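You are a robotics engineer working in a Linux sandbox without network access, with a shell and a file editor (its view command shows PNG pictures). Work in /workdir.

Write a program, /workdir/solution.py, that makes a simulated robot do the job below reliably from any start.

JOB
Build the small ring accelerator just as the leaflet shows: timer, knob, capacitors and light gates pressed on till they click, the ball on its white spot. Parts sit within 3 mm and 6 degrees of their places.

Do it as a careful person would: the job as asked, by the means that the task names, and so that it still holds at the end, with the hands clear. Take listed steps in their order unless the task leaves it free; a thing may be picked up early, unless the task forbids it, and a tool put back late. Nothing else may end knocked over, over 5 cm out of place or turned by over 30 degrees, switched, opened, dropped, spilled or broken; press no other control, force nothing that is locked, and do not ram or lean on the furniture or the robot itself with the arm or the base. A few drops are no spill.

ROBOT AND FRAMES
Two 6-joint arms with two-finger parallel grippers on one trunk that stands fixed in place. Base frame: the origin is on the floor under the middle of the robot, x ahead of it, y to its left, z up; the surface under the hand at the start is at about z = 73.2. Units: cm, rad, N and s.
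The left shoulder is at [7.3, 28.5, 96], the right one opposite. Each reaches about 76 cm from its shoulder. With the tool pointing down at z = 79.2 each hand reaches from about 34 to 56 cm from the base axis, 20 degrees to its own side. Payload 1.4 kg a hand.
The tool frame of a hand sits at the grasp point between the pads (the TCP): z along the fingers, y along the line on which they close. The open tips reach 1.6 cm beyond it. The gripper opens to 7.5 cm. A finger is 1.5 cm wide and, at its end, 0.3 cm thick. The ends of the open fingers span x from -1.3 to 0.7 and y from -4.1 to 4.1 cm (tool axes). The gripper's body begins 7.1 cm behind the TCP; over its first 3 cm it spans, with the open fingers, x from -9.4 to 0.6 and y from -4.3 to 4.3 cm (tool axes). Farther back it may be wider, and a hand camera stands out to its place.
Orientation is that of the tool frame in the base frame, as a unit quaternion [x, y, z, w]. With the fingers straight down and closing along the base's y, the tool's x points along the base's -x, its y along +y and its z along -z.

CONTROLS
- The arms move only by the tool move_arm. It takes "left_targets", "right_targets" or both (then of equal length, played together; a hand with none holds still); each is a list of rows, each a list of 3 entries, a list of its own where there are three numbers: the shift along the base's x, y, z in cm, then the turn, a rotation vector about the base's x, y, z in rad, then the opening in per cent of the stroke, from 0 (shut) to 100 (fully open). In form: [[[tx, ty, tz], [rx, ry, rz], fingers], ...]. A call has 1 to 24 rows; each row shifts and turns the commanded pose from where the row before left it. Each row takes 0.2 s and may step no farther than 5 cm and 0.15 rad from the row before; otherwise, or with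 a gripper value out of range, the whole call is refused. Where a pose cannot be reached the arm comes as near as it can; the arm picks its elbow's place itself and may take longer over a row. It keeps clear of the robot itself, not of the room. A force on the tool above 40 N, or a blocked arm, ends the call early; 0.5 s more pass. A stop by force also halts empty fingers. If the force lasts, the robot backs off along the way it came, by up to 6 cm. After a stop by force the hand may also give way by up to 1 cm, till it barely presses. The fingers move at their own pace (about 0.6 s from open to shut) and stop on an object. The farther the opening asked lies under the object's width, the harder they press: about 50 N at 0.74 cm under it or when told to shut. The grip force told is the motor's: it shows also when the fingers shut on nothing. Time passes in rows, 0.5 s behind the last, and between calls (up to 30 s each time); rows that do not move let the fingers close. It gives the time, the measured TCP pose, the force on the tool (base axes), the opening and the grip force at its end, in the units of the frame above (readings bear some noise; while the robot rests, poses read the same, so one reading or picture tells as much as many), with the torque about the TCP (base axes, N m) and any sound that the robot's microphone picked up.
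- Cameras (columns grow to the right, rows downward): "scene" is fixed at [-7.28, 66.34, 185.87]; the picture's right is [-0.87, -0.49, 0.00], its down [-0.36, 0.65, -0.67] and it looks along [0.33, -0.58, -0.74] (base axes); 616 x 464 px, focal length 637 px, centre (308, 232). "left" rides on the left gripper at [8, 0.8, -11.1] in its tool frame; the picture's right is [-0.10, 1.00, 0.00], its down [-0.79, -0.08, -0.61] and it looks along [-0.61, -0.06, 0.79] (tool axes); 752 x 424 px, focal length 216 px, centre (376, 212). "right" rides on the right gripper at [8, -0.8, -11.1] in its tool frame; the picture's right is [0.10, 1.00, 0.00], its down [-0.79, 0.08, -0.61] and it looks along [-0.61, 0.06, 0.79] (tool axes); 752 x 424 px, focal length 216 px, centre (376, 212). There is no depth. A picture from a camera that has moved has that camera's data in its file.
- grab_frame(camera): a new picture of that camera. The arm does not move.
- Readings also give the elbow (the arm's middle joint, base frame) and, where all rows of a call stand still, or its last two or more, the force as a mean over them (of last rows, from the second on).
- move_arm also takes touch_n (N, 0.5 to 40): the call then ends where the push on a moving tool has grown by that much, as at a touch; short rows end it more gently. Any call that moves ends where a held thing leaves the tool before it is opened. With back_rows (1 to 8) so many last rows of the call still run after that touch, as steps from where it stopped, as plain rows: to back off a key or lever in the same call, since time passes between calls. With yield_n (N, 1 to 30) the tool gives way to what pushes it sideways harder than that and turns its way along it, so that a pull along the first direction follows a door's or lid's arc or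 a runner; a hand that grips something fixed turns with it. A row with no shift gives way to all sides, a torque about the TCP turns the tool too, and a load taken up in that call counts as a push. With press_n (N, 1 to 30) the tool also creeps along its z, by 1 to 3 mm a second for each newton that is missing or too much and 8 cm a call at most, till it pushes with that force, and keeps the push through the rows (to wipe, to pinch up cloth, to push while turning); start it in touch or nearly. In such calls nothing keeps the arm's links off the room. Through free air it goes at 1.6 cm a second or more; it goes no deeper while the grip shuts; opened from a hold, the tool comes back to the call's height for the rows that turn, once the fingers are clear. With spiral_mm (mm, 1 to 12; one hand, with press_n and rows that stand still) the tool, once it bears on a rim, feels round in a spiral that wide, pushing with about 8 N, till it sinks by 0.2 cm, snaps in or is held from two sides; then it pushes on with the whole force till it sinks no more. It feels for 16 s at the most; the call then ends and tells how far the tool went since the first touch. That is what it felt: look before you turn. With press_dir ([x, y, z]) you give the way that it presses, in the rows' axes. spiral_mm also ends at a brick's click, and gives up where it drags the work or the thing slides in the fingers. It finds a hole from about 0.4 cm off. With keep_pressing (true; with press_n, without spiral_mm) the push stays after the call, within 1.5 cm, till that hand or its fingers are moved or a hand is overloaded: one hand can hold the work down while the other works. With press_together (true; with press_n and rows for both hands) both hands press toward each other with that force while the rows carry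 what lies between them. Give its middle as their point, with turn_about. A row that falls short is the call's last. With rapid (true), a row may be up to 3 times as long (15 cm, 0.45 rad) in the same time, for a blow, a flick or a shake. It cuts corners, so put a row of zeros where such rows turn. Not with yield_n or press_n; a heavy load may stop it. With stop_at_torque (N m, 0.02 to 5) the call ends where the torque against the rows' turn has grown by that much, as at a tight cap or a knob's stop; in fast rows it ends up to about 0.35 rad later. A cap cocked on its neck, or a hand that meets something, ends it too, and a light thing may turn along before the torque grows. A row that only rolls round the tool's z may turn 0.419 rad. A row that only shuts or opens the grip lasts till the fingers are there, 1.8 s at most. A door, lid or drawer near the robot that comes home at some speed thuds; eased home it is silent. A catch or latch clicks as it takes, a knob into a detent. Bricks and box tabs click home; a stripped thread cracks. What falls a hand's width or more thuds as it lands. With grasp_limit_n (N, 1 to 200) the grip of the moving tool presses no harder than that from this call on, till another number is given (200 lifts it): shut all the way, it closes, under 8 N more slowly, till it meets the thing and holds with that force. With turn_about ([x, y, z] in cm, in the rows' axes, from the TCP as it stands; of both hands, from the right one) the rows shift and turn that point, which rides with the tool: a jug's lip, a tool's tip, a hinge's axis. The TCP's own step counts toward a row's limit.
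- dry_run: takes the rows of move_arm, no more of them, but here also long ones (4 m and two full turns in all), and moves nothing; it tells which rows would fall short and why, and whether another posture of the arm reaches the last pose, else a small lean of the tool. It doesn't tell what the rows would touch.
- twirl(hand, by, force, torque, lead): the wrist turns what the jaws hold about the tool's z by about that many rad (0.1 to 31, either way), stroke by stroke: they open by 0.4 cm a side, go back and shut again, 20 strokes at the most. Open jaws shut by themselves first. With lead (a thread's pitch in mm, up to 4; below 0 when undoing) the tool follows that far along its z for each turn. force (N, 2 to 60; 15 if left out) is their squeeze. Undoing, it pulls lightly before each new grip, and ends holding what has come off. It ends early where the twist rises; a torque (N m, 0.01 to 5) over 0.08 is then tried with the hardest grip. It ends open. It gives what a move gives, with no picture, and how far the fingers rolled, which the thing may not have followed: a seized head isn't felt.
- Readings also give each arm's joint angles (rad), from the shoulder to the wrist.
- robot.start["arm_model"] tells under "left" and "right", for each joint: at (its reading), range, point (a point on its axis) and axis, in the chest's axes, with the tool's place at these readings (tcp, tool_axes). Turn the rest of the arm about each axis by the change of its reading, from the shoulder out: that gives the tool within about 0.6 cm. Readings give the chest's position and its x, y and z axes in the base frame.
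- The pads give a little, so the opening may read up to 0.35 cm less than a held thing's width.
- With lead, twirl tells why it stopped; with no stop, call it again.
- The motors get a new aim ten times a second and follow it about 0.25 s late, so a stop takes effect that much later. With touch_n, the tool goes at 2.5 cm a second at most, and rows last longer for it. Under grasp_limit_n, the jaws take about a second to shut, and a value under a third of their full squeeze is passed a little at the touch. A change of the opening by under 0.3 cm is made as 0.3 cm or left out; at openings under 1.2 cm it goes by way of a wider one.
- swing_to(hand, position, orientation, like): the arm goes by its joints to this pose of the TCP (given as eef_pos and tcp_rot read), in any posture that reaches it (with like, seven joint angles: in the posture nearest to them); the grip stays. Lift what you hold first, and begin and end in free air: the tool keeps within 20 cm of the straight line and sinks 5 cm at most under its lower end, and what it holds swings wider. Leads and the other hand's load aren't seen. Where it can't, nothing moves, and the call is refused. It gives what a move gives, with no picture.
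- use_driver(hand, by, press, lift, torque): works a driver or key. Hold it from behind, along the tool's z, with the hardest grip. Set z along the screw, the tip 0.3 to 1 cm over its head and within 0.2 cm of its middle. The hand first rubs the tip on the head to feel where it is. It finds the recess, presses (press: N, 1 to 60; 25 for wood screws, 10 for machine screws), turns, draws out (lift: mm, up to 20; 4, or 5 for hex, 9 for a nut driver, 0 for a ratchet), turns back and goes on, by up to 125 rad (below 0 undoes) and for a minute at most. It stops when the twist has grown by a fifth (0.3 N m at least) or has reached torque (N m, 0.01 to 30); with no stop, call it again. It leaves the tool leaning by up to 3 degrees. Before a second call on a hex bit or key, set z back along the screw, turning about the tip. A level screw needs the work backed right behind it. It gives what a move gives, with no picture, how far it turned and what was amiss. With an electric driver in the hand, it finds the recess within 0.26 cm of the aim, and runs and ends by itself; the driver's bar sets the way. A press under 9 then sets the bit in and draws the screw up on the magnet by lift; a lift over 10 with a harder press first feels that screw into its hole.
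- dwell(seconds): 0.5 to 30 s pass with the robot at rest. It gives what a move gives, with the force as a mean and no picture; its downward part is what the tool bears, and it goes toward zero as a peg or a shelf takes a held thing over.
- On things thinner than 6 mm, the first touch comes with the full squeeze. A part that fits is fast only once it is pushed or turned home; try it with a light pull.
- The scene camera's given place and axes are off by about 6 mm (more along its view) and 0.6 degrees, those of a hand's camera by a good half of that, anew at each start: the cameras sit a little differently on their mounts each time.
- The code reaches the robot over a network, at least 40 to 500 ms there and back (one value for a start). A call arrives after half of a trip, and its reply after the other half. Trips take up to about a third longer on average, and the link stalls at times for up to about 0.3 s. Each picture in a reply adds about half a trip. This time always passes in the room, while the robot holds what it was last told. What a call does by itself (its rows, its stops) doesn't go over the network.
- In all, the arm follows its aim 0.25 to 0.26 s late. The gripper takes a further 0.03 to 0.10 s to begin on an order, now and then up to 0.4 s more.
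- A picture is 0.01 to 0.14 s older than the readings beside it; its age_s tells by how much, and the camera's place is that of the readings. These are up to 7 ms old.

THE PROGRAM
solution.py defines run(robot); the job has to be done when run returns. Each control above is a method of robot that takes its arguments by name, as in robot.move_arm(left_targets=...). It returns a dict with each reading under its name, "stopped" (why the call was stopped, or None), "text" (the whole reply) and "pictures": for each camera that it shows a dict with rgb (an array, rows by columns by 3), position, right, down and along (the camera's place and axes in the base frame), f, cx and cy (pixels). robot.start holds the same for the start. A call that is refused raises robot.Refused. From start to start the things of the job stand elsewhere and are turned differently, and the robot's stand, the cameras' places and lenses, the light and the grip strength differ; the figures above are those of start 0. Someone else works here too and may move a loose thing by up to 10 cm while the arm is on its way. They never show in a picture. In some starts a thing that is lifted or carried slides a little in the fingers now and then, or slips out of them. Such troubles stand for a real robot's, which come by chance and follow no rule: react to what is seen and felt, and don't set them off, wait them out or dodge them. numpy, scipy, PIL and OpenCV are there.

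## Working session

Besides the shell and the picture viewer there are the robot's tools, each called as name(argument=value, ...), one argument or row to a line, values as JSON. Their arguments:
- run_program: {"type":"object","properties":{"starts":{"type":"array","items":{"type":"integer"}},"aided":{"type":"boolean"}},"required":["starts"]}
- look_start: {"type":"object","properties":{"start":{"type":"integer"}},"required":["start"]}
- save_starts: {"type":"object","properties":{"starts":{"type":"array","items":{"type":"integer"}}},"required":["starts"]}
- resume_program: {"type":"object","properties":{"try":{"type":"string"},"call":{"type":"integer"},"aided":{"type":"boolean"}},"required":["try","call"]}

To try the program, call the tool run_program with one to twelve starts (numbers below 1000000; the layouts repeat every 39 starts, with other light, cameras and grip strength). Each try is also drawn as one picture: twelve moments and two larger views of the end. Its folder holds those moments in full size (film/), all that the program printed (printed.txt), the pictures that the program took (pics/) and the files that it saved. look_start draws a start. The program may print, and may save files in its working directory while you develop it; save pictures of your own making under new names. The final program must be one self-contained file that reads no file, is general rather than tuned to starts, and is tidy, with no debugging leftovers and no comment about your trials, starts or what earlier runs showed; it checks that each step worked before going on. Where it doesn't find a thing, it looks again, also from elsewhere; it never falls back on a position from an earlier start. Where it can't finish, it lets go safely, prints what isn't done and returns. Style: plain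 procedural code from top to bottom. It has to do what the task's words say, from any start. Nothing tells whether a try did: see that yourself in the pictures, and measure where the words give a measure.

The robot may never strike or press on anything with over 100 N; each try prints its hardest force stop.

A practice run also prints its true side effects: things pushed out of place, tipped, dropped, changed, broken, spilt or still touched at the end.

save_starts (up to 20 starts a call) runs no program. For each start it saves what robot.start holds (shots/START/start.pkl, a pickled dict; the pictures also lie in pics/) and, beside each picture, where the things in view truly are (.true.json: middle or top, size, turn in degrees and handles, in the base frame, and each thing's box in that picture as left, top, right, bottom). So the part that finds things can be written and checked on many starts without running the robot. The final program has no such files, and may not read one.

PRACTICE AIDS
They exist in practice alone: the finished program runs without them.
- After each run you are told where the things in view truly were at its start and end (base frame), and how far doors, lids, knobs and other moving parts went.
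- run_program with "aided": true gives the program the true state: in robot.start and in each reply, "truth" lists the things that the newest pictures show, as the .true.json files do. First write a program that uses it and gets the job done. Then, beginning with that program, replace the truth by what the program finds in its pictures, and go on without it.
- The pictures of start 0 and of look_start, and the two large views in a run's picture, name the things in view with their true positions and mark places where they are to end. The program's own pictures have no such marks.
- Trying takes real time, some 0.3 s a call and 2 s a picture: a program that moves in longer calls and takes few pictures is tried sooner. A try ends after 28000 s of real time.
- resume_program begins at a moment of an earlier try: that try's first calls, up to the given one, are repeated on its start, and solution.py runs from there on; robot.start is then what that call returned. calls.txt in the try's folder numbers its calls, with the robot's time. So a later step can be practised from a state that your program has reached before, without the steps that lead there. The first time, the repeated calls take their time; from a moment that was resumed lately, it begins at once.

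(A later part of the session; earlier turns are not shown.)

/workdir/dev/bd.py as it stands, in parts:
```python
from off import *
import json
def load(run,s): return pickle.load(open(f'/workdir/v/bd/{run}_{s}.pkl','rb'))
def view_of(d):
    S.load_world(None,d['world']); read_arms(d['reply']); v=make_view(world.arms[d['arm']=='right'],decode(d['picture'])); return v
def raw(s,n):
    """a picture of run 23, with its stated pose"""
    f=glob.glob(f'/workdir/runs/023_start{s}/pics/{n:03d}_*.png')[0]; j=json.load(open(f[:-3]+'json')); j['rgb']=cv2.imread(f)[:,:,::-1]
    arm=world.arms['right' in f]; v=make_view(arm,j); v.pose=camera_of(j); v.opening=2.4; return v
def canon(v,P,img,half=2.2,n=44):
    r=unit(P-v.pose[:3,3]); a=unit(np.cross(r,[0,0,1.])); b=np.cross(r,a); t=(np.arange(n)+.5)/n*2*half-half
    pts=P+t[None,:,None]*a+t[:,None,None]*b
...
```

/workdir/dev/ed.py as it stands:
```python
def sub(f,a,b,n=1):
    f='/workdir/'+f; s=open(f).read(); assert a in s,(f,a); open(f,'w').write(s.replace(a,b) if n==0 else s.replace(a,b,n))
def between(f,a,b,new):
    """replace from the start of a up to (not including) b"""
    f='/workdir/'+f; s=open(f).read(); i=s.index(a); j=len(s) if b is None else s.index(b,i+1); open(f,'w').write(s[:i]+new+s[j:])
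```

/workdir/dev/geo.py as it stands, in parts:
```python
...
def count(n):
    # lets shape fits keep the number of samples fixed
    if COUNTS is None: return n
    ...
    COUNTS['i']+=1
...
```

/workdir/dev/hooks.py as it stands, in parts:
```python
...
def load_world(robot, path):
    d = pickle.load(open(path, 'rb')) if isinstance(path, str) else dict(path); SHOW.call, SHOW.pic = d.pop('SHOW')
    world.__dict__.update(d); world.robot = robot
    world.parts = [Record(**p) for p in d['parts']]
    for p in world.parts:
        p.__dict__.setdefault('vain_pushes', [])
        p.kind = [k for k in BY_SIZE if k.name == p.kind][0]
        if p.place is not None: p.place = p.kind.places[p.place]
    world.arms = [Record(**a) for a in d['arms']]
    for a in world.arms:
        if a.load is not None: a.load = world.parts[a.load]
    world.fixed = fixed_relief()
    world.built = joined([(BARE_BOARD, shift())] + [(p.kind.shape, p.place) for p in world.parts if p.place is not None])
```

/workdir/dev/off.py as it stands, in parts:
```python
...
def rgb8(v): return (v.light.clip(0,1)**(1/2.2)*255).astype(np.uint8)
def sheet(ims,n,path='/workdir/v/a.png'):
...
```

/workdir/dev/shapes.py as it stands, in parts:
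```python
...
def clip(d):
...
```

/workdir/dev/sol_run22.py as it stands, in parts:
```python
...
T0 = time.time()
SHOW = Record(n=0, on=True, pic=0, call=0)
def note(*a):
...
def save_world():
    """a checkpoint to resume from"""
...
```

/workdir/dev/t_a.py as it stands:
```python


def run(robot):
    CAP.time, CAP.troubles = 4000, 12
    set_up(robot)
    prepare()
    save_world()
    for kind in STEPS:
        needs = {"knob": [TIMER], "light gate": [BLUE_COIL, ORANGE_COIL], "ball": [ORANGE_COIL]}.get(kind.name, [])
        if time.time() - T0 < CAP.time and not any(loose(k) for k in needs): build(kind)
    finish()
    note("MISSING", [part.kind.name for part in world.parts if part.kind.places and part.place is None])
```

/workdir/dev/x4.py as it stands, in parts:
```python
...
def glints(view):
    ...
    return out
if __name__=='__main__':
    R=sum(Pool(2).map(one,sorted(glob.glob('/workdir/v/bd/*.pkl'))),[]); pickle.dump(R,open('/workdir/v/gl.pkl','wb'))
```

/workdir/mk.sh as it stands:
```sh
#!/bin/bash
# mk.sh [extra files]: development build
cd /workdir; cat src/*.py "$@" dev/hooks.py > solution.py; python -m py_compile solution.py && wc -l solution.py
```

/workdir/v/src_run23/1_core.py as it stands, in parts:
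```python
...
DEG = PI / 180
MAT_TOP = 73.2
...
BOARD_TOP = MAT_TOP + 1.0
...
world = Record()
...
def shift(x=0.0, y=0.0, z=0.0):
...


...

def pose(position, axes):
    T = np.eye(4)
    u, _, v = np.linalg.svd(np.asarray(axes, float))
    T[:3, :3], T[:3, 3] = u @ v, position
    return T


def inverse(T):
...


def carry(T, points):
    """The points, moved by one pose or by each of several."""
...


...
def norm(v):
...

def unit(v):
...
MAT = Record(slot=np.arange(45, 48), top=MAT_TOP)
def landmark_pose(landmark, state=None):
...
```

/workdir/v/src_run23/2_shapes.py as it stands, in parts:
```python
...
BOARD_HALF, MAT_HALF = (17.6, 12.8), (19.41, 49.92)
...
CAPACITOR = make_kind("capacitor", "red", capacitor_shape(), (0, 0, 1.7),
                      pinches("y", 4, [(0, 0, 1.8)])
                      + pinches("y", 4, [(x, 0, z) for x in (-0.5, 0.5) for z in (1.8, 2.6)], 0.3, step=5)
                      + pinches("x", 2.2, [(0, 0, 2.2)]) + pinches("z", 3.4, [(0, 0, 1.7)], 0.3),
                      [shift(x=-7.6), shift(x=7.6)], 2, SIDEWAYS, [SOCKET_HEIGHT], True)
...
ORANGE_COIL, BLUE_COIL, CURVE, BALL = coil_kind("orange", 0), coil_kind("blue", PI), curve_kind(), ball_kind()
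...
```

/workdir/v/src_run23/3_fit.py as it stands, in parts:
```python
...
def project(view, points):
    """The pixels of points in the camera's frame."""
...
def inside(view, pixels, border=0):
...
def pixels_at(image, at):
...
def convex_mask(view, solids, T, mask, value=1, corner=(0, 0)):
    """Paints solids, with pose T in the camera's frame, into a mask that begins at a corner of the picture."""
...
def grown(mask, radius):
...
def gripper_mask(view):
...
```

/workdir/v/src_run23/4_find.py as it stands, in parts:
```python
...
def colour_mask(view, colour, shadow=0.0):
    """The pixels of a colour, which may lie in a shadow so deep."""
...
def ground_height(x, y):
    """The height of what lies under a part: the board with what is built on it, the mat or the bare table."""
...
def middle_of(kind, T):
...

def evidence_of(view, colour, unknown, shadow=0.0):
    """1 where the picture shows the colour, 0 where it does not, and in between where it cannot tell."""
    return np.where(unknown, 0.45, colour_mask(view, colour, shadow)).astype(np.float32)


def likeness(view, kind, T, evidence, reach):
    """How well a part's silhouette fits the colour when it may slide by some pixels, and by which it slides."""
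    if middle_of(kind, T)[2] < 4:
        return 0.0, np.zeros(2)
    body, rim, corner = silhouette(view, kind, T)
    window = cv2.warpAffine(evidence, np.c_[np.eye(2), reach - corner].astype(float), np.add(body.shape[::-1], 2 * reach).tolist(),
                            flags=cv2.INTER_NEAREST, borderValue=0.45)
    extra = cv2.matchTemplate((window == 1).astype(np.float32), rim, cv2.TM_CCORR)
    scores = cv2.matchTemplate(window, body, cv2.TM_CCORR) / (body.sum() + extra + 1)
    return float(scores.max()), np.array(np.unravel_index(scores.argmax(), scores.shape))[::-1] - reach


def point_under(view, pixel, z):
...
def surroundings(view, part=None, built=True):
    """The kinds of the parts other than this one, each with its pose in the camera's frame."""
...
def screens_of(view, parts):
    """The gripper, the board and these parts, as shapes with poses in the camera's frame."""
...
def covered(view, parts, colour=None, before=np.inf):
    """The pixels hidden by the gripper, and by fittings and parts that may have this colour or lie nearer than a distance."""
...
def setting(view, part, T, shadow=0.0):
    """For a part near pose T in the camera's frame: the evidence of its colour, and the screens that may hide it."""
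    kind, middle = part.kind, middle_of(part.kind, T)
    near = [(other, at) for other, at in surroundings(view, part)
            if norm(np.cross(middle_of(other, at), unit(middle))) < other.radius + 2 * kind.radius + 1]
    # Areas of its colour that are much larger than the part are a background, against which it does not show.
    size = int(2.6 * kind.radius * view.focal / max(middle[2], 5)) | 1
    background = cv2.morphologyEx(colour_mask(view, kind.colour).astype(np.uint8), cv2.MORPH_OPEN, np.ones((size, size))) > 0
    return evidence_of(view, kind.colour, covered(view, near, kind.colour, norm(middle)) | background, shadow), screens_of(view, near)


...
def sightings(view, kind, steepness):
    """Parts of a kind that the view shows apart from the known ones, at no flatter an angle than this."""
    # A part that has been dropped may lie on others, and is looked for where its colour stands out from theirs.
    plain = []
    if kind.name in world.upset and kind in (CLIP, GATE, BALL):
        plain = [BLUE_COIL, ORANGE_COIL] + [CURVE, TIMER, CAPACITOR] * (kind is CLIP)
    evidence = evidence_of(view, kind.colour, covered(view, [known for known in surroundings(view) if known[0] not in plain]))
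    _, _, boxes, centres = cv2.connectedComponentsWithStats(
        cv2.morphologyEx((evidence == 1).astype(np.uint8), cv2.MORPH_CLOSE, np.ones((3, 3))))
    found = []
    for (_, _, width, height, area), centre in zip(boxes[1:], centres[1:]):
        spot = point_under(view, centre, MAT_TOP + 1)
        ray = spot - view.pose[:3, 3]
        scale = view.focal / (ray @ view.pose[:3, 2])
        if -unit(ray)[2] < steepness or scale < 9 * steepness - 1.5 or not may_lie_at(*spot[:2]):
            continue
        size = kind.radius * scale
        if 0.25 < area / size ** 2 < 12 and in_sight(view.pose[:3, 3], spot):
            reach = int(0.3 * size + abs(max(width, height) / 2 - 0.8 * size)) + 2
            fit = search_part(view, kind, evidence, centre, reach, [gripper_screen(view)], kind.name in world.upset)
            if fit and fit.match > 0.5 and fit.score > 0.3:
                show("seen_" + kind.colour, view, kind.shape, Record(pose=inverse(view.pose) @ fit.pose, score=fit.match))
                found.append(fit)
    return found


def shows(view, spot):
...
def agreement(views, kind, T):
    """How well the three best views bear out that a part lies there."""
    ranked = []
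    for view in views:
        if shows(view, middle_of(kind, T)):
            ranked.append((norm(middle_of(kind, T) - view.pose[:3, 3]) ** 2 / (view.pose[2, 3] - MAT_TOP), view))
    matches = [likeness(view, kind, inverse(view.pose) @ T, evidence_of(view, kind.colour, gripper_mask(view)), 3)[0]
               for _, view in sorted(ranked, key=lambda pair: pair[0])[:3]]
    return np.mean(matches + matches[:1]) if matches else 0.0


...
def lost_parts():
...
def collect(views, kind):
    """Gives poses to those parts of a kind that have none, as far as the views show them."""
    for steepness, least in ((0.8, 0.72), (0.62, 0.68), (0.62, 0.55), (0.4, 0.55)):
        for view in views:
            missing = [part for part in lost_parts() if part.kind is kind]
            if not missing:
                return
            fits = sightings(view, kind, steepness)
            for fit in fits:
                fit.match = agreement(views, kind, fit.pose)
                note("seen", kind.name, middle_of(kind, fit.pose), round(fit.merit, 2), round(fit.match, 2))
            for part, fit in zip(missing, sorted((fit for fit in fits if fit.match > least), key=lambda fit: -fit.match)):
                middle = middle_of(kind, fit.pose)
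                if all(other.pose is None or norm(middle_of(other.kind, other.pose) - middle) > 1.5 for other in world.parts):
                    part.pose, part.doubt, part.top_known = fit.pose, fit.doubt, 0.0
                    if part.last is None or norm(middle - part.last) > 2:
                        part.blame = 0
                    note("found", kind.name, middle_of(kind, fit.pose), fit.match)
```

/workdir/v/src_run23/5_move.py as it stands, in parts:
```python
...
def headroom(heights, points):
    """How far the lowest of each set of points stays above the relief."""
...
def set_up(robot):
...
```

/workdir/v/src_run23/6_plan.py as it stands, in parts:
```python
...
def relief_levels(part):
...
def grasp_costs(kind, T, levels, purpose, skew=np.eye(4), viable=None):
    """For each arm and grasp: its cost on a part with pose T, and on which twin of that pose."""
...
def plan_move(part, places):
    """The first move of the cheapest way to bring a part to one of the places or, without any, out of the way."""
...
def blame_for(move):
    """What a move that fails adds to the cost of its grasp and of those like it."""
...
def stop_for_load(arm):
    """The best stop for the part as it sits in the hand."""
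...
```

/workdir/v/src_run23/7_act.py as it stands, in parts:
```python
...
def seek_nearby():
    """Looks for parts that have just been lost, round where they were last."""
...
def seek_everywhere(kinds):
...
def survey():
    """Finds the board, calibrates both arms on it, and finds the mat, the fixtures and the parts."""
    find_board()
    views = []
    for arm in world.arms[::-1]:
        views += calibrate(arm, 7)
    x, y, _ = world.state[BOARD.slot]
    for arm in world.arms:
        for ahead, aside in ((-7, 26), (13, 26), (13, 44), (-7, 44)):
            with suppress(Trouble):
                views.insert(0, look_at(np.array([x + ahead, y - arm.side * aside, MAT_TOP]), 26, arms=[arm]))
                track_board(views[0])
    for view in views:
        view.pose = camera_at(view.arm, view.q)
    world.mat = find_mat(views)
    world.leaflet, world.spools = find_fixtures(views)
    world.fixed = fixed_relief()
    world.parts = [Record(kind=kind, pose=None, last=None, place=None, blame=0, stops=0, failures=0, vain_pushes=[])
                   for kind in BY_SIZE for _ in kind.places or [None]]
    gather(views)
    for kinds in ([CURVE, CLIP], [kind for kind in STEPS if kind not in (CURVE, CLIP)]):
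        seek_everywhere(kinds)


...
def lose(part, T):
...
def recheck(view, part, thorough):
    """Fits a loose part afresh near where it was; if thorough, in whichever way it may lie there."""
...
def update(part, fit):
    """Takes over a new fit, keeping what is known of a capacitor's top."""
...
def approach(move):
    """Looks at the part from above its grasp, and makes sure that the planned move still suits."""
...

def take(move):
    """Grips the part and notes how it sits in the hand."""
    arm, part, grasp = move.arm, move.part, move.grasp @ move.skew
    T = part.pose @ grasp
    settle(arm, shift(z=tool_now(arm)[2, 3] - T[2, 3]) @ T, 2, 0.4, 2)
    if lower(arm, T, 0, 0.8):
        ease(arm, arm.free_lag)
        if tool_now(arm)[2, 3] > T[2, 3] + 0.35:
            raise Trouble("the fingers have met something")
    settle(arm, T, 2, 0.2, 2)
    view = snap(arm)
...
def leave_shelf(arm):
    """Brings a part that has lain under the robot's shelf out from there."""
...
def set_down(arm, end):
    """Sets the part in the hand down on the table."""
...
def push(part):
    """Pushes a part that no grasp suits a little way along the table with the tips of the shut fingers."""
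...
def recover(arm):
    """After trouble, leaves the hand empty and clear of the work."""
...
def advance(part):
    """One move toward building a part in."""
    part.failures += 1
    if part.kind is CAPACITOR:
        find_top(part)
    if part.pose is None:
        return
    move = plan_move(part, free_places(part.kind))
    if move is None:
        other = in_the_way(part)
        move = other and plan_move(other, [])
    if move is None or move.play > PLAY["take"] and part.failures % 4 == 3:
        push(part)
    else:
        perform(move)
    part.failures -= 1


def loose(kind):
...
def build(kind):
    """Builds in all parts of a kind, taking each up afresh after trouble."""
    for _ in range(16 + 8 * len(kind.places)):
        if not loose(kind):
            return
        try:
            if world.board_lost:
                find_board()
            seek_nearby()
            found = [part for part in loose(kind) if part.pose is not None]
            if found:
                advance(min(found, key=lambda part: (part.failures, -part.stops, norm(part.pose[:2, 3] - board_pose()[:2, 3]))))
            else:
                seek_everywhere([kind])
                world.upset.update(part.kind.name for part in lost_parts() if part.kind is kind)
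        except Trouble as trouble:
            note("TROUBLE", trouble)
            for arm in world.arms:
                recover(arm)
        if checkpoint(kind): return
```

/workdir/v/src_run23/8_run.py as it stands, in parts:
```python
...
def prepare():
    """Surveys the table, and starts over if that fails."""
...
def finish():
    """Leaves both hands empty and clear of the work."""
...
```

View /workdir/v/a.png

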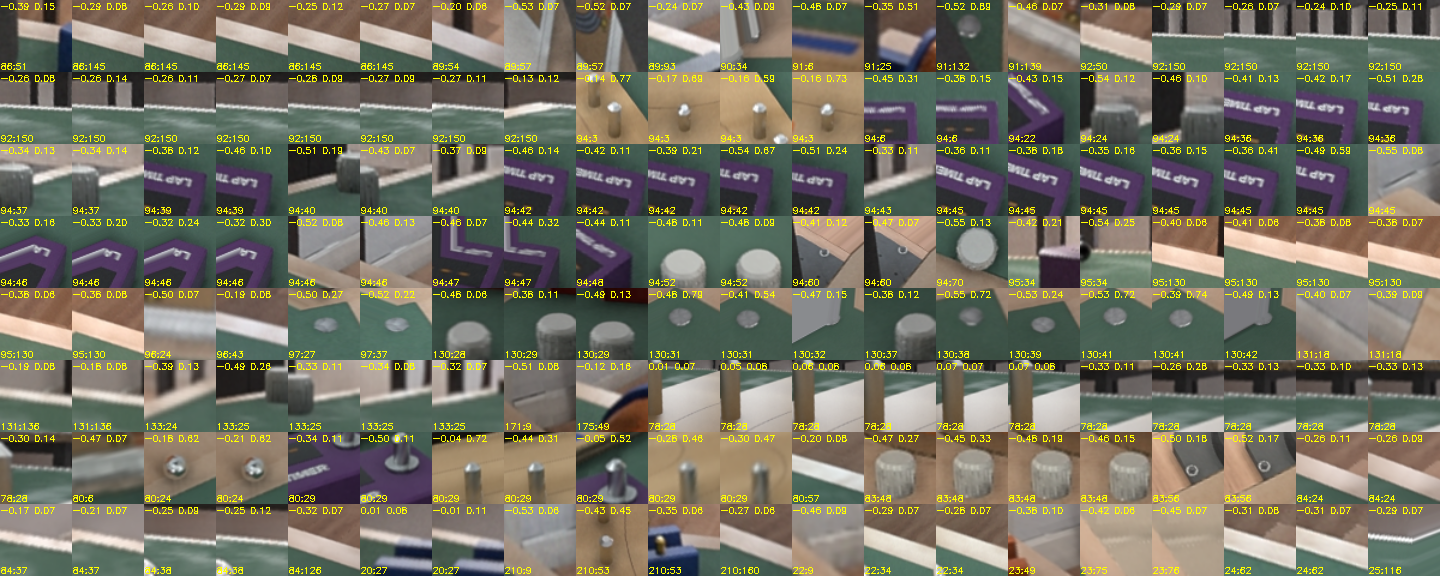

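```bash
cd /workdir/dev && cat > x6.py <<'E'
from x4 import *
view_of(load(22,26)[-1])
for s,P in((30,(69,-16.3,74)),(33,(54,-82.5,74))):
    rows=[]
    for f in sorted(glob.glob(f'/workdir/runs/023_start{s}/pics/*.png'),key=lambda f:int(f.split('/')[-1].split('_')[0])):
        n=int(f.split('/')[-1].split('_')[0]); j=json.load(open(f[:-3]+'json'))
        if 'scene' in f or n>1200 or norm(np.subtract(P,j['position']))>40: continue
        v=raw(s,n); r=P-v.pose[:3,3]; c=carry(inverse(v.pose),[P])[0]
        if c[2]<3 or not inside(v,project(v,c),20): continue
        G=glints(v); G=G[norm(np.cross(unit(G[:,:3]-v.pose[:3,3]),r))<3.5]
        if len(G): g=G[(G[:,4]-G[:,7]).argmax()]; rows.append(f'{n}:d{norm(r):.0f} L{g[4]:.2f} s{g[4]-g[7]:.2f} ({g[0]:.0f},{g[1]:.0f})')
    print(s,' | '.join(rows[:45]))
R=pickle.load(open('/workdir/v/gl.pkl','rb')); out={}
for r in R:
    for g in r[7]:
        if g[4]-g[7]>.2 and g[4]<-.35: out.setdefault((r[0],r[1]),[]).append((g,r[2]))
for (run,s),gs in out.items():
    D={d['pic']:d for d in load(run,s)}; pts=[]
    for g,pic in gs:
        v=view_of(D[pic]); p=carry(inverse(landmark_pose(MAT)),[point_under(v,g[10:12],73.3)])[0]
        if p[0]>10 and abs(p[1])>38: pts.append(np.r_[p[:2],g[4]].round(1).tolist())
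    if pts: print(s,pts[:3])
print(MAT_HALF)
E
python x6.py
```

```text
30 17:d39 L-0.15 s0.21 (69,-16) | 27:d37 L-0.18 s0.35 (70,-17) | 66:d33 L-0.23 s0.19 (70,-15) | 312:d31 L-0.01 s0.35 (70,-17) | 318:d31 L-0.07 s0.28 (70,-17) | 339:d32 L-0.13 s0.25 (70,-17) | 497:d39 L-0.09 s0.30 (68,-17) | 559:d31 L-0.13 s0.34 (69,-16) | 565:d30 L-0.14 s0.31 (69,-16) | 584:d30 L-0.14 s0.35 (69,-16) | 684:d37 L-0.42 s0.06 (73,-19) | 688:d36 L-0.38 s0.15 (72,-19) | 703:d37 L-0.40 s0.11 (72,-19) | 739:d32 L-0.59 s0.53 (73,-15) | 742:d31 L-0.63 s0.52 (73,-15) | 761:d33 L-0.60 s0.49 (73,-15) | 771:d32 L-0.41 s0.21 (73,-19) | 774:d32 L-0.34 s0.20 (74,-19) | 800:d32 L-0.37 s0.22 (72,-18) | 803:d20 L-0.09 s0.37 (69,-16) | 807:d18 L-0.62 s0.55 (80,-14) | 915:d32 L-0.21 s0.23 (68,-17) | 919:d31 L-0.22 s0.24 (69,-16)
33 60:d39 L-0.47 s0.13 (50,-81) | 66:d26 L-0.24 s0.31 (50,-82) | 80:d37 L-0.55 s0.02 (50,-81) | 117:d22 L-0.12 s0.52 (51,-82) | 123:d39 L-0.45 s0.15 (50,-81) | 130:d33 L-0.32 s0.21 (50,-81) | 132:d34 L-0.34 s0.18 (50,-81) | 161:d28 L-0.47 s0.02 (51,-83) | 174:d37 L-0.53 s0.06 (50,-81) | 228:d35 L-0.22 s0.35 (51,-81) | 283:d27 L-0.36 s0.15 (50,-82) | 287:d26 L-0.38 s-0.00 (69,-89) | 333:d39 L-0.28 s0.24 (50,-81) | 366:d16 L0.04 s0.45 (51,-84) | 392:d39 L-0.50 s-0.01 (58,-84) | 446:d30 L-0.65 s0.02 (53,-83) | 989:d35 L-0.60 s0.00 (53,-84) | 993:d32 L-0.54 s0.01 (51,-86) | 1059:d20 L-0.24 s0.27 (51,-82) | 1063:d24 L-0.28 s0.32 (50,-82) | 1065:d22 L-0.27 s0.28 (50,-82) | 1067:d25 L-0.51 s0.04 (51,-83) | 1070:d25 L-0.25 s0.32 (51,-82) | 1082:d37 L-0.49 s0.12 (50,-81) | 1113:d22 L-0.19 s0.48 (51,-82) | 1119:d39 L-0.48 s0.18 (50,-81) | 1125:d33 L-0.40 s0.21 (50,-81) | 1127:d35 L-0.36 s0.24 (50,-82) | 1161:d26 L-0.24 s0.33 (51,-82) | 1173:d37 L-0.59 s0.00 (54,-81)
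86 [[17.3, -47.8, -0.6], [17.8, -48.2, -0.6]]
91 [[17.4, -48.5, -0.6], [17.3, -48.0, -0.6], [17.7, -48.6, -0.6]]
97 [[17.3, -48.0, -0.5], [17.4, -47.8, -0.6], [17.8, -48.1, -0.5]]
130 [[17.4, -47.6, -0.6], [16.8, -48.2, -0.6], [17.2, -47.9, -0.6]]
80 [[16.9, -48.0, -0.6]]
84 [[17.6, -48.2, -0.6]]
24 [[17.2, -47.8, -0.6]]
25 [[17.2, -47.7, -0.6], [17.4, -47.7, -0.6]]
28 [[17.1, -48.2, -0.5]]
(19.41, 49.92)
```

```bash
cd /workdir && grep -n "MAT_HALF =\|^MAT =\|^BOARD =\|MAT, BOARD\|BOARD, MAT" src/*.py; sed -n 196,209p src/1_core.py; cat > dev/e1.py <<'E'
from ed import *
f='src/4_find.py'
between(f,'def evidence_of(','def likeness(','''def glints(view, distance=None):
    """Round spots that are whiter than all about them, as the mirror ball is on any ground.

    They lie at this distance or, without one, on the table. The dull stud in the mat's corner does not count.
    """
    red, blue, level = np.moveaxis(view.shades, 2, 0)
    white, mask = level - np.ptp([red, blue, 0 * red], axis=0), np.zeros(red.shape, np.uint8)
    v, u = np.nonzero((white > -0.47) & (white >= grown(white, 2)) & (np.hypot(red, blue + 0.02) < 0.1))
    if not len(u):
        return mask > 0
    rays = unit(np.c_[(np.c_[u, v] - view.centre) / view.focal, np.ones(len(u))])
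    spots = rays * (distance or (view.pose[2, 3] - MAT_TOP - 0.8) / (-rays @ view.pose[2, :3]).clip(0.1)[:, None])
    across, angles = unit(np.cross(rays, [0, 1, 0])), np.arange(0, 360, 5)[:, None, None] * DEG
    rings = np.cos(angles) * across + np.sin(angles) * np.cross(rays, across)
    about = pixels_at(white, project(view, spots + 1.25 * rings)).max(0)
    at_stud = norm(np.cross(rays, carry(inverse(view.pose) @ landmark_pose(MAT), [MAT_STUD]))) < 1.2
    for k in np.flatnonzero(white[v, u] > np.maximum(about + 0.07, np.where(at_stud, -0.33, -1))):
        disc = spots[k] + np.sqrt(np.linspace(0, 1.2, 16))[:, None, None] * rings[::2, k]
        shine = (pixels_at(white, project(view, disc)) - about[k]).clip(1e-6)
        convex_mask(view, [np.average(disc.reshape(-1, 3), 0, shine.ravel()) + 0.65 * rings[:, k]], shift(), mask)
    return mask > 0


def kind_mask(view, kind, T=None, shadow=0.0):
    """The pixels that may show a part of this kind, lying on the table or with a pose near T in the camera's frame."""
    mask = colour_mask(view, kind.colour, shadow)
    if kind is BALL and (T is None or (view.pose @ T)[2, 3] < BOARD_TOP + 1.5):
        mask &= glints(view, None if T is None else norm(T[:3, 3]))
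    return mask


def evidence_of(mask, unknown):
    """1 where the picture shows a part's colour, 0 where it does not, and in between where it cannot tell."""
    return np.where(unknown, 0.45, mask).astype(np.float32)


''')
sub(f,'''    background = cv2.morphologyEx(colour_mask(view, kind.colour).astype(np.uint8), cv2.MORPH_OPEN, np.ones((size, size))) > 0
    return evidence_of(view, kind.colour, covered(view, near, kind.colour, norm(middle)) | background, shadow), screens_of(view, near)''',
'''    background = cv2.morphologyEx(kind_mask(view, kind, T).astype(np.uint8), cv2.MORPH_OPEN, np.ones((size, size))) > 0
    unknown = covered(view, near, kind.colour, norm(middle)) | background
    return evidence_of(kind_mask(view, kind, T, shadow), unknown), screens_of(view, near)''')
sub(f,"evidence_of(view, kind.colour, covered(view, [known","evidence_of(kind_mask(view, kind), covered(view, [known")
sub(f,'''    matches = [likeness(view, kind, inverse(view.pose) @ T, evidence_of(view, kind.colour, gripper_mask(view)), 3)[0]
               for _, view in sorted(ranked, key=lambda pair: pair[0])[:3]]
''','''    matches = []
    for _, view in sorted(ranked, key=lambda pair: pair[0])[:3]:
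        seen = inverse(view.pose) @ T
        matches.append(likeness(view, kind, seen, evidence_of(kind_mask(view, kind, seen), gripper_mask(view)), 3)[0])
''')
E
grep -n "evidence_of" src/*.py
```

```text
src/1_core.py:199:BOARD = Record(slot=np.arange(42, 45), top=BOARD_TOP)
src/1_core.py:200:MAT = Record(slot=np.arange(45, 48), top=MAT_TOP)
src/2_shapes.py:85:BOARD_HALF, MAT_HALF = (17.6, 12.8), (19.41, 49.92)


# The landmarks lie level; the filter's state holds their x, y and yaw behind the errors of both arms.
BOARD = Record(slot=np.arange(42, 45), top=BOARD_TOP)
MAT = Record(slot=np.arange(45, 48), top=MAT_TOP)


def landmark_pose(landmark, state=None):
    x, y, yaw = (world.state if state is None else state)[landmark.slot]
    return shift(x, y, landmark.top) @ turn("z", yaw)


def board_pose():
    return landmark_pose(BOARD)
src/4_find.py:118:def evidence_of(view, colour, unknown, shadow=0.0):
src/4_find.py:243:    return evidence_of(view, kind.colour, covered(view, near, kind.colour, norm(middle)) | background, shadow), screens_of(view, near)
src/4_find.py:309:    evidence = evidence_of(view, kind.colour, covered(view, [known for known in surroundings(view) if known[0] not in plain]))
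src/4_find.py:342:    matches = [likeness(view, kind, inverse(view.pose) @ T, evidence_of(view, kind.colour, gripper_mask(view)), 3)[0]
```

```bash
cd /workdir && cat >> dev/e1.py <<'E'
sub('src/2_shapes.py','BOARD_HALF, MAT_HALF = (17.6, 12.8), (19.41, 49.92)','BOARD_HALF, MAT_HALF, MAT_STUD = (17.6, 12.8), (19.41, 49.92), (17.4, -47.9, 0.1)')
sub(f,'''            fits = sightings(view, kind, steepness)
''','''            fits = [fit for fit in sightings(view, kind, steepness)
                    if all(norm(middle_of(kind, fit.pose) - spot) > 2 for spot in missing[0].doubted)]
''')
a='src/7_act.py'
sub(a,'''    world.parts = [Record(kind=kind, pose=None, last=None, place=None, blame=0, stops=0, failures=0, vain_pushes=[])
                   for kind in BY_SIZE for _ in kind.places or [None]]''','''    world.parts = [Record(kind=kind, pose=None, last=None, place=None, blame=0, stops=0, failures=0, misses=0,
                          doubted=[], vain_pushes=[]) for kind in BY_SIZE for _ in kind.places or [None]]''')
sub(a,'''    take(move)
    leave_shelf''','''    take(move)
    part.misses = 0
    leave_shelf''')
sub(a,'''    part.failures += 1
    if part.kind is CAPACITOR:''','''    if part.kind.colour == "pale" and part.misses > 2:
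        # Much else is pale, so what cannot be gripped may not be the part at all.
        lose(part, part.pose)
        part.misses, part.doubted = 0, part.doubted + [part.last]
        return
    part.failures += 1
    part.misses += 1
    if part.kind is CAPACITOR:''')
sub(a,'''                world.upset.update(part.kind.name for part in lost_parts() if part.kind is kind)
''','''                for part in loose(kind):
                    if part.pose is None:
                        world.upset.add(kind.name)
                        part.doubted = []
''')
sub('dev/hooks.py',"p.__dict__.setdefault('vain_pushes', [])","p.__dict__.setdefault('vain_pushes', []); p.__dict__.setdefault('doubted', []); p.__dict__.setdefault('misses', 0)")
E
cd dev && python e1.py && cd .. && ./mk.sh dev/t_a.py && cd dev && cat > x7.py <<'E'
from bd import *
from multiprocessing import Pool
import time
S.note=lambda *a:None
def one(f):
    out=[]
    for d in pickle.load(open(f,'rb')):
        v=view_of(d); ball=[p for p in world.parts if p.kind is BALL][0]; ball.pose=None; world.upset.clear()
        cov=covered(v,surroundings(v),'pale',np.inf); r=d['ball']-v.pose[:3,3]
        c=project(v,carry(inverse(v.pose),[d['ball']]))[0].round().astype(int).clip(0,v.size-1)
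        vis=d['sees'] and shows(v,d['ball']) and not cov[c[1],c[0]]
        t=time.time(); fits=sightings(v,BALL,.4); t=time.time()-t
        row=dict(key=(d['run'],d['start'],d['pic']),vis=vis,dist=norm(r),steep=-unit(r)[2],t=t,close=d['close'],
                 fits=[(norm(np.cross(unit(x.pose[:3,3]-v.pose[:3,3]),r)),x.match,x.score,x.pose[:3,3]-d['ball'],canon(v,x.pose[:3,3],rgb8(v),1.8,72)) for x in fits])
        if vis and norm(r)<24 and row['steep']>.3:
            ball.pose=shift(*d['ball']+[.3,-.3,0]); x=recheck(v,ball,True); row['re']=(x.match,x.score,*(x.pose[:3,3]-d['ball']))
        out.append(row)
    return out
if __name__=='__main__':
    R=sum(Pool(2).map(one,sorted(glob.glob('/workdir/v/bd/*.pkl'))),[]); q=lambda x:np.percentile(x,[1,5,50,95,99],axis=0).round(2).T
    for lo,hi in((0,22),(22,30),(30,40)):
        V=[r for r in R if r['vis'] and r['steep']>.42 and lo<r['dist']<=hi]; H=[[f for f in r['fits'] if f[0]<1.2] for r in V]
        print(lo,hi,len(V),'found',sum(map(bool,H)),'match',q([h[0][1] for h in H if h]),'score',q([h[0][2] for h in H if h]))
    print('time',q([r['t'] for r in R]))
    E=np.array([r['re'] for r in R if 're' in r]); print(len(E),q(E))
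    E=np.array([r['re'] for r in R if 're' in r and r['close']]); print(len(E),q(E))
    F=[(r['key'],f) for r in R for f in r['fits'] if f[0]>=1.2]; print(len(F)); ims=[]
    for k,f in F[:80]:
        c=f[4].copy(); cv2.putText(c,f'{f[1]:.2f} {f[2]:.2f}',(0,9),0,.3,(255,255,0)); cv2.putText(c,f'{k[1]}:{k[2]}',(0,69),0,.3,(255,255,0)); ims.append(c)
    sheet(ims,16)
E
time python x7.py
```

```text
2683 solution.py
0 22 230 found 220 match [0.51 0.55 0.79 0.88 0.89] score [0.51 0.56 0.81 0.94 0.95]
22 30 236 found 236 match [0.61 0.7  0.81 0.89 0.92] score [0.51 0.57 0.8  0.95 0.97]
30 40 174 found 170 match [0.59 0.64 0.8  0.89 0.92] score [0.58 0.61 0.78 0.94 0.95]
time [0.03 0.03 0.04 0.05 0.06]
328 [[ 0.25  0.5   0.79  0.88  0.91]
 [ 0.36  0.56  0.79  0.94  0.95]
 [-0.23 -0.17  0.03  0.29  0.45]
 [-0.54 -0.31  0.01  0.25  0.37]
 [-0.12 -0.06 -0.01  0.02  0.07]]
64 [[ 0.45  0.47  0.74  0.89  0.9 ]
 [ 0.54  0.62  0.77  0.95  0.96]
 [-0.16 -0.06  0.    0.24  0.43]
 [-0.31 -0.09  0.    0.1   0.17]
 [-0.07 -0.05 -0.01  0.01  0.07]]
15
real	1m16.255s
user	2m2.168s
sys	0m6.948s
```

View /workdir/v/a.png

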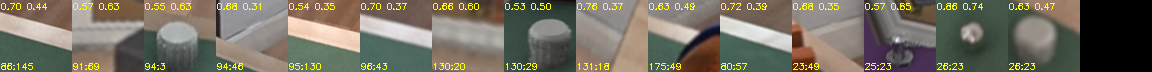

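```bash
cd /workdir && cat > dev/t_b.py <<'E'


def true_ball():
    return [t['centre'] for t in getattr(SHOW, 'truth', None) or [] if t['name'] == 'running ball']


def awkward(arm, rng, trial):
    front, back, right, left = world.mat
    kind = Record(**{**vars(BALL), "tools": inverse(arm.in_hand)[None], "widths": np.array([arm.width])})
    levels, a = relief_levels(arm.load), int(arm is world.arms[1])
    for k in range(400):
        which = (trial + START + k // 100) % 4
        if which == 0: x, y, _ = carry(world.leaflet, [(-rng.uniform(0.8, 1.6), rng.uniform(-23, 23), 0)])[0]
        elif which == 1: x, y, _ = carry(landmark_pose(MAT), [(rng.uniform(-17, 22), -MAT_HALF[1] - rng.uniform(0.9, 1.8), 0)])[0]
        elif which == 2: x, y, _ = carry(landmark_pose(MAT), [(MAT_HALF[0] + rng.uniform(0.8, 10), rng.uniform(-48, 20), 0)])[0]
        else: x, y, _ = carry(landmark_pose(MAT), [(-MAT_HALF[0] - rng.uniform(0.8, 1.2), rng.uniform(-48, 0), 0) if rng.random() < .5 else
                                                   (rng.uniform(14, 18.5), rng.uniform(-49, -44), 0)])[0]
        T = shift(x, y, ground_height(x, y) + 0.7)
        if headroom(levels[0], carry(T, [(0, 0, -0.4)])) < 0: continue
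        costs, twins = grasp_costs(kind, T, levels, "stop")
        if costs[a, 0] < 12:
            note("MOVE awkward right", which, T[:3, 3], costs[a, 0])
            return T @ kind.twins[twins[a, 0]]
    return stop_for_load(arm)


def run(robot):
    set_up(robot)
    prepare()
    save_world()
    ball, rng = loose(BALL)[0], np.random.default_rng(START)
    trial = 0
    for _ in range(24):
        if time.time() - T0 > 1500 or trial > 4: break
        try:
            seek_nearby()
            if ball.pose is None:
                seek_everywhere([BALL])
                if ball.pose is None: ball.doubted = []; note("TROUBLE not found", true_ball())
                continue
            if ball.misses > 2:
                lose(ball, ball.pose); ball.misses, ball.doubted = 0, ball.doubted + [ball.last]
                continue
            ball.failures += 1; ball.misses += 1
            move = plan_move(ball, [])
            if move is None: push(ball)
            note("MOVE", "ball", move.arm.name, ball.pose[:3, 3], move.index, move.play, move.cost, (ball.pose @ move.grasp)[:3, 2])
            ball.blame = ball.blame + ball.failures * blame_for(move)
            approach(move)
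            note("SLID est", ball.pose[:3, 3], true_ball())
            take(move)
            ball.misses = ball.failures = ball.blame = 0
            leave_shelf(move.arm)
            trial += 1
            set_down(move.arm, awkward(move.arm, rng, trial) if trial < 5 else stop_for_load(move.arm))
            note("SLID hold", (move.arm.in_hand[:3, 3] - inverse(move.grasp)[:3, 3]) * 10)
            ball.stops, ball.pose, ball.last = 0, None, None
            save_world()
        except Trouble as trouble:
            note("TROUBLE", trouble, true_ball())
            for arm in world.arms: recover(arm)
    finish()
E
./mk.sh dev/t_b.py
```

```text
2733 solution.py
```

run_program(
  starts=[30,33,108,111,98,99],
  aided=true,
)

```text
start 30: the program ran to its end; ended at 966 s after 527 calls; force stops 0; side effects: none; picture: runs/025_start30/film.png
truly, at the start (base frame, cm): ring board middle [44.9, 0.5, 74.7], turned -92.0 degrees; track curve middle [32.1, 28.9, 74.5], turned 18.0 degrees; track curve middle [41.3, 30.5, 74.5], turned -2.0 degrees; track curve middle [51.0, 32.4, 74.5], turned 10.0 degrees; track curve middle [63.5, 30.2, 74.5], turned 29.0 degrees; orange coil stage middle [49.1, -31.7, 75.6], turned 1.0 degrees; blue coil stage middle [37.0, -37.1, 75.6], turned 169.0 degrees; lock clip middle [37.2, 42.6, 74.9], turned -107.0 degrees; lock clip middle [31.6, 44.0, 74.9], turned -46.0 degrees; lock clip middle [49.3, 48.5, 74.9], turned -157.0 degrees; lock clip middle [55.0, 48.5, 74.9], turned -135.0 degrees; lock clip middle [31.5, 50.4, 74.9], turned 40.0 degrees; lock clip middle [61.1, 47.0, 74.9], turned 163.0 degrees; light gate middle [44.9, -25.2, 73.9], turned -9.0 degrees; light gate middle [64.0, -9.9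, 73.9], turned 28.0 degrees; film capacitor middle [48.7, -49.7, 74.3], turned -90.0 degrees
truly, at the end (base frame, cm): ring board middle [44.9, 0.5, 74.7], turned -92.0 degrees; track curve middle [32.1, 28.9, 74.5], turned 18.0 degrees; track curve middle [41.3, 30.5, 74.5], turned -2.0 degrees; track curve middle [51.0, 32.4, 74.5], turned 10.0 degrees; track curve middle [63.5, 30.2, 74.5], turned 29.0 degrees; orange coil stage middle [49.1, -31.7, 75.6], turned 1.0 degrees; blue coil stage middle [37.0, -37.1, 75.6], turned 169.0 degrees; lock clip middle [37.2, 42.6, 74.9], turned -107.0 degrees; lock clip middle [31.6, 44.0, 74.9], turned -46.0 degrees; lock clip middle [49.3, 48.5, 74.9], turned -157.0 degrees; lock clip middle [55.0, 48.5, 74.9], turned -135.0 degrees; lock clip middle [61.1, 47.0, 74.9], turned 163.0 degrees; running ball middle [69.0, -16.3, 73.7], turned -69.0 degrees; light gate middle [44.9, -25.2, 73.9], turned -9.0 degrees; light gate middle [64.0, -9.9, 73.9], turned 28.0 degrees; film capacitor middle [48.7, -49.7, 74.3], turned -90.0 degrees

start 33: the program ran to its end; ended at 278 s after 228 calls; force stops 0; side effects: none; picture: runs/025_start33/film.png
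truly, at the start (base frame, cm): ring board middle [37.1, -29.6, 74.7], turned 87.0 degrees; track curve middle [42.7, 17.7, 74.5], turned 2.0 degrees; track curve middle [30.4, 1.2, 74.5], turned -15.0 degrees; track curve middle [43.9, -1.7, 74.5], turned -14.0 degrees; track curve middle [53.2, 2.4, 74.5], turned -3.0 degrees; orange coil stage middle [26.9, -56.8, 75.6], turned -101.0 degrees; blue coil stage middle [36.7, -68.7, 75.6], turned 22.0 degrees; lock clip middle [29.3, 12.5, 74.9], turned 156.0 degrees; lock clip middle [35.2, 19.4, 74.9], turned -23.0 degrees; lock clip middle [54.2, 20.9, 74.8], turned 176.0 degrees; lock clip middle [22.5, 6.4, 74.9], turned -102.0 degrees; lock clip middle [60.1, 17.8, 74.9], turned 3.0 degrees; lock clip middle [61.0, 2.0, 74.8], turned 109.0 degrees; light gate middle [56.6, -49.0, 73.9], turned -134.0 degrees; light gate middle [51.0, -58.1, 73.9], turned -140.0 degrees; film capacitor middle [43.4, -77.4, 74.3], turned -111.0 degrees
truly, at the end (base frame, cm): ring board middle [37.1, -29.6, 74.7], turned 87.0 degrees; track curve middle [42.7, 17.7, 74.5], turned 2.0 degrees; track curve middle [30.4, 1.2, 74.5], turned -15.0 degrees; track curve middle [43.9, -1.7, 74.5], turned -14.0 degrees; track curve middle [53.2, 2.4, 74.5], turned -3.0 degrees; orange coil stage middle [26.9, -56.8, 75.6], turned -101.0 degrees; blue coil stage middle [36.6, -68.6, 75.6], turned 23.0 degrees; lock clip middle [29.3, 12.5, 74.9], turned 156.0 degrees; lock clip middle [35.2, 19.4, 74.9], turned -23.0 degrees; lock clip middle [54.2, 20.9, 74.8], turned 176.0 degrees; lock clip middle [22.5, 6.4, 74.9], turned -102.0 degrees; lock clip middle [60.1, 17.8, 74.9], turned 3.0 degrees; lock clip middle [61.0, 2.0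, 74.8], turned 109.0 degrees; running ball middle [38.1, -0.5, 73.9], turned 129.0 degrees; light gate middle [56.6, -49.0, 73.9], turned -134.0 degrees; light gate middle [51.0, -58.1, 73.9], turned -140.0 degrees

start 108: the program ran to its end; ended at 850 s after 487 calls; force stops 0; side effects: none; picture: runs/025_start108/film.png
truly, at the start (base frame, cm): ring board middle [44.9, 0.5, 74.7], turned -92.0 degrees; track curve middle [32.1, 28.9, 74.5], turned 18.0 degrees; track curve middle [41.3, 30.5, 74.5], turned -2.0 degrees; track curve middle [51.0, 32.4, 74.5], turned 10.0 degrees; track curve middle [63.5, 30.2, 74.5], turned 29.0 degrees; orange coil stage middle [49.1, -31.7, 75.6], turned 1.0 degrees; blue coil stage middle [37.0, -37.1, 75.6], turned 169.0 degrees; lock clip middle [37.2, 42.6, 74.9], turned -107.0 degrees; lock clip middle [31.6, 44.0, 74.9], turned -46.0 degrees; lock clip middle [49.3, 48.5, 74.9], turned -157.0 degrees; lock clip middle [55.0, 48.5, 74.9], turned -135.0 degrees; lock clip middle [31.5, 50.4, 74.9], turned 40.0 degrees; lock clip middle [61.1, 47.0, 74.9], turned 163.0 degrees; light gate middle [44.9, -25.2, 73.9], turned -9.0 degrees; light gate middle [64.0, -9.9, 73.9], turned 28.0 degrees; film capacitor middle [48.7, -49.7, 74.3], turned -90.0 degrees
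truly, at the end (base frame, cm): ring board middle [44.9, 0.5, 74.7], turned -92.0 degrees; track curve middle [32.1, 28.9, 74.5], turned 18.0 degrees; track curve middle [41.3, 30.5, 74.5], turned -2.0 degrees; track curve middle [51.0, 32.4, 74.5], turned 10.0 degrees; track curve middle [63.5, 30.2, 74.5], turned 29.0 degrees; orange coil stage middle [49.1, -31.7, 75.6], turned 1.0 degrees; blue coil stage middle [37.0, -37.1, 75.6], turned 169.0 degrees; lock clip middle [37.2, 42.6, 74.9], turned -107.0 degrees; lock clip middle [31.6, 44.0, 74.9], turned -46.0 degrees; lock clip middle [49.3, 48.5, 74.9], turned -157.0 degrees; lock clip middle [55.0, 48.5, 74.9], turned -135.0 degrees; lock clip middle [31.5, 50.4, 74.9], turned 40.0 degrees; lock clip middle [61.1, 47.0, 74.9], turned 163.0 degrees; running ball middle [69.0, -16.3, 73.7], turned -69.0 degrees; light gate middle [44.9, -25.2, 73.9], turned -9.0 degrees; light gate middle [64.0, -9.9, 73.9], turned 28.0 degrees

start 111: the program ran to its end; ended at 989 s after 653 calls; force stops 0; side effects: sr ball on the floor; picture: runs/025_start111/film.png
truly, at the start (base frame, cm): ring board middle [37.1, -29.6, 74.7], turned 87.0 degrees; track curve middle [42.7, 17.7, 74.5], turned 2.0 degrees; track curve middle [30.4, 1.2, 74.5], turned -15.0 degrees; track curve middle [43.9, -1.7, 74.5], turned -14.0 degrees; track curve middle [53.2, 2.4, 74.5], turned -3.0 degrees; orange coil stage middle [26.9, -56.8, 75.6], turned -101.0 degrees; blue coil stage middle [36.7, -68.7, 75.6], turned 22.0 degrees; lock clip middle [29.3, 12.5, 74.9], turned 156.0 degrees; lock clip middle [35.2, 19.4, 74.9], turned -23.0 degrees; lock clip middle [54.2, 20.9, 74.8], turned 176.0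 degrees; lock clip middle [22.5, 6.4, 74.9], turned -102.0 degrees; lock clip middle [60.1, 17.8, 74.9], turned 3.0 degrees; lock clip middle [61.0, 2.0, 74.8], turned 109.0 degrees; running ball middle [50.6, -82.3, 73.7], turned -47.0 degrees; light gate middle [56.6, -49.0, 73.9], turned -134.0 degrees; light gate middle [51.0, -58.1, 73.9], turned -140.0 degrees
truly, at the end (base frame, cm): ring board middle [37.1, -29.6, 74.7], turned 87.0 degrees; track curve middle [42.7, 17.7, 74.5], turned 2.0 degrees; track curve middle [30.4, 1.2, 74.5], turned -15.0 degrees; track curve middle [43.9, -1.7, 74.5], turned -14.0 degrees; track curve middle [53.2, 2.4, 74.5], turned -3.0 degrees; orange coil stage middle [26.9, -56.8, 75.6], turned -101.0 degrees; blue coil stage middle [36.7, -68.7, 75.6], turned 22.0 degrees; lock clip middle [29.3, 12.5, 74.9], turned 156.0 degrees; lock clip middle [35.2, 19.4, 74.9], turned -23.0 degrees; lock clip middle [54.2, 20.9, 74.8], turned 176.0 degrees; lock clip middle [22.5, 6.4, 74.9], turned -102.0 degrees; lock clip middle [60.1, 17.8, 74.9], turned 3.0 degrees; lock clip middle [61.0, 2.0, 74.8], turned 109.0 degrees; light gate middle [56.6, -49.0, 73.9], turned -134.0 degrees; light gate middle [51.0, -58.1, 73.9], turned -140.0 degrees; film capacitor middle [43.4, -77.4, 74.3], turned -111.0 degrees

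start 98: the program ran to its end; ended at 1092 s after 736 calls; force stops 0; side effects: sr ball on the floor; picture: runs/025_start98/film.png
truly, at the start (base frame, cm): ring board middle [34.6, -29.0, 74.7], turned 97.0 degrees; track curve middle [22.5, -0.3, 74.5], turned 10.0 degrees; track curve middle [31.4, 1.1, 74.5], turned -3.0 degrees; track curve middle [39.0, 1.8, 74.5], turned 2.0 degrees; track curve middle [49.7, 3.9, 74.5], turned 3.0 degrees; orange coil stage middle [38.9, -58.9, 75.6], turned -82.0 degrees; blue coil stage middle [22.7, -56.0, 75.6], turned -70.0 degrees; lock clip middle [20.7, 14.6, 74.9], turned 143.0 degrees; lock clip middle [47.7, 17.5, 74.9], turned -104.0 degrees; lock clip middle [35.9, 14.5, 74.9], turned 149.0 degrees; lock clip middle [30.1, 15.9, 74.9], turned -50.0 degrees; lock clip middle [58.3, 7.7, 74.7], turned -49.0 degrees; lock clip middle [53.4, 21.3, 74.8], turned 162.0 degrees; running ball middle [45.4, -76.4, 73.9], turned -148.0 degrees; light gate middle [36.2, -77.6, 73.9], turned -131.0 degrees; light gate middle [54.6, -65.9, 73.9], turned 84.0 degrees
truly, at the end (base frame, cm): ring board middle [34.6, -29.0, 74.7], turned 97.0 degrees; track curve middle [22.5, -0.3, 74.5], turned 10.0 degrees; track curve middle [31.4, 1.1, 74.5], turned -3.0 degrees; track curve middle [39.0, 1.8, 74.5], turned 2.0 degrees; track curve middle [49.7, 3.9, 74.5], turned 3.0 degrees; orange coil stage middle [38.9, -58.9, 75.6], turned -82.0 degrees; blue coil stage middle [22.7, -56.0, 75.6], turned -70.0 degrees; lock clip middle [20.7, 14.6, 74.9], turned 143.0 degrees; lock clip middle [47.7, 17.5, 74.9], turned -104.0 degrees; lock clip middle [35.9, 14.5, 74.9], turned 149.0 degrees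; lock clip middle [30.1, 15.9, 74.9], turned -50.0 degrees; lock clip middle [58.3, 7.7, 74.7], turned -49.0 degrees; lock clip middle [53.4, 21.3, 74.8], turned 162.0 degrees; light gate middle [36.2, -77.6, 73.9], turned -131.0 degrees; light gate middle [54.6, -65.9, 73.9], turned 84.0 degrees; film capacitor middle [47.5, -63.9, 74.3], turned -37.0 degrees

start 99: the program ran to its end; ended at 1203 s after 703 calls; force stops 0; side effects: none; picture: runs/025_start99/film.png
truly, at the start (base frame, cm): ring board middle [38.4, -33.8, 74.7], turned -91.0 degrees; track curve middle [21.6, -5.1, 74.5], turned 158.0 degrees; track curve middle [31.0, -6.3, 74.5], turned 1.0 degrees; track curve middle [44.3, 1.4, 74.5], turned 12.0 degrees; track curve middle [55.3, -2.7, 74.5], turned 1.0 degrees; orange coil stage middle [39.0, -63.5, 75.6], turned -177.0 degrees; blue coil stage middle [23.3, -59.0, 75.6], turned 76.0 degrees; lock clip middle [33.8, 14.6, 74.9], turned 124.0 degrees; lock clip middle [39.4, 16.7, 74.8], turned 71.0 degrees; lock clip middle [42.1, -11.1, 74.9], turned 157.0 degrees; lock clip middle [52.2, 15.4, 74.9], turned -50.0 degrees; lock clip middle [35.9, 6.5, 74.9], turned 113.0 degrees; lock clip middle [25.8, 9.0, 74.9], turned 6.0 degrees; running ball middle [57.7, -74.5, 73.7], turned -59.0 degrees; light gate middle [26.5, -73.8, 73.9], turned -29.0 degrees; light gate middle [29.8, -80.3, 73.9], turned -105.0 degrees
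truly, at the end (base frame, cm): ring board middle [38.4, -33.8, 74.7], turned -91.0 degrees; track curve middle [21.6, -5.1, 74.5], turned 158.0 degrees; track curve middle [31.0, -6.3, 74.5], turned 1.0 degrees; track curve middle [44.3, 1.4, 74.5], turned 12.0 degrees; track curve middle [55.3, -2.7, 74.5], turned 1.0 degrees; orange coil stage middle [39.0, -63.5, 75.6], turned -177.0 degrees; blue coil stage middle [23.3, -59.0, 75.6], turned 76.0 degrees; lock clip middle [33.8, 14.6, 74.9], turned 124.0 degrees; lock clip middle [39.4, 16.7, 74.8], turned 71.0 degrees; lock clip middle [42.1, -11.1, 74.9], turned 157.0 degrees; lock clip middle [52.2, 15.4, 74.9], turned -50.0 degrees; lock clip middle [35.9, 6.5, 74.9], turned 113.0 degrees; lock clip middle [25.8, 9.0, 74.9], turned 6.0 degrees; light gate middle [26.5, -73.8, 73.9], turned -29.0 degrees; light gate middle [29.8, -80.3, 73.9], turned -105.0 degrees; film capacitor middle [41.1, -55.5, 74.3], turned -90.0 degrees
```

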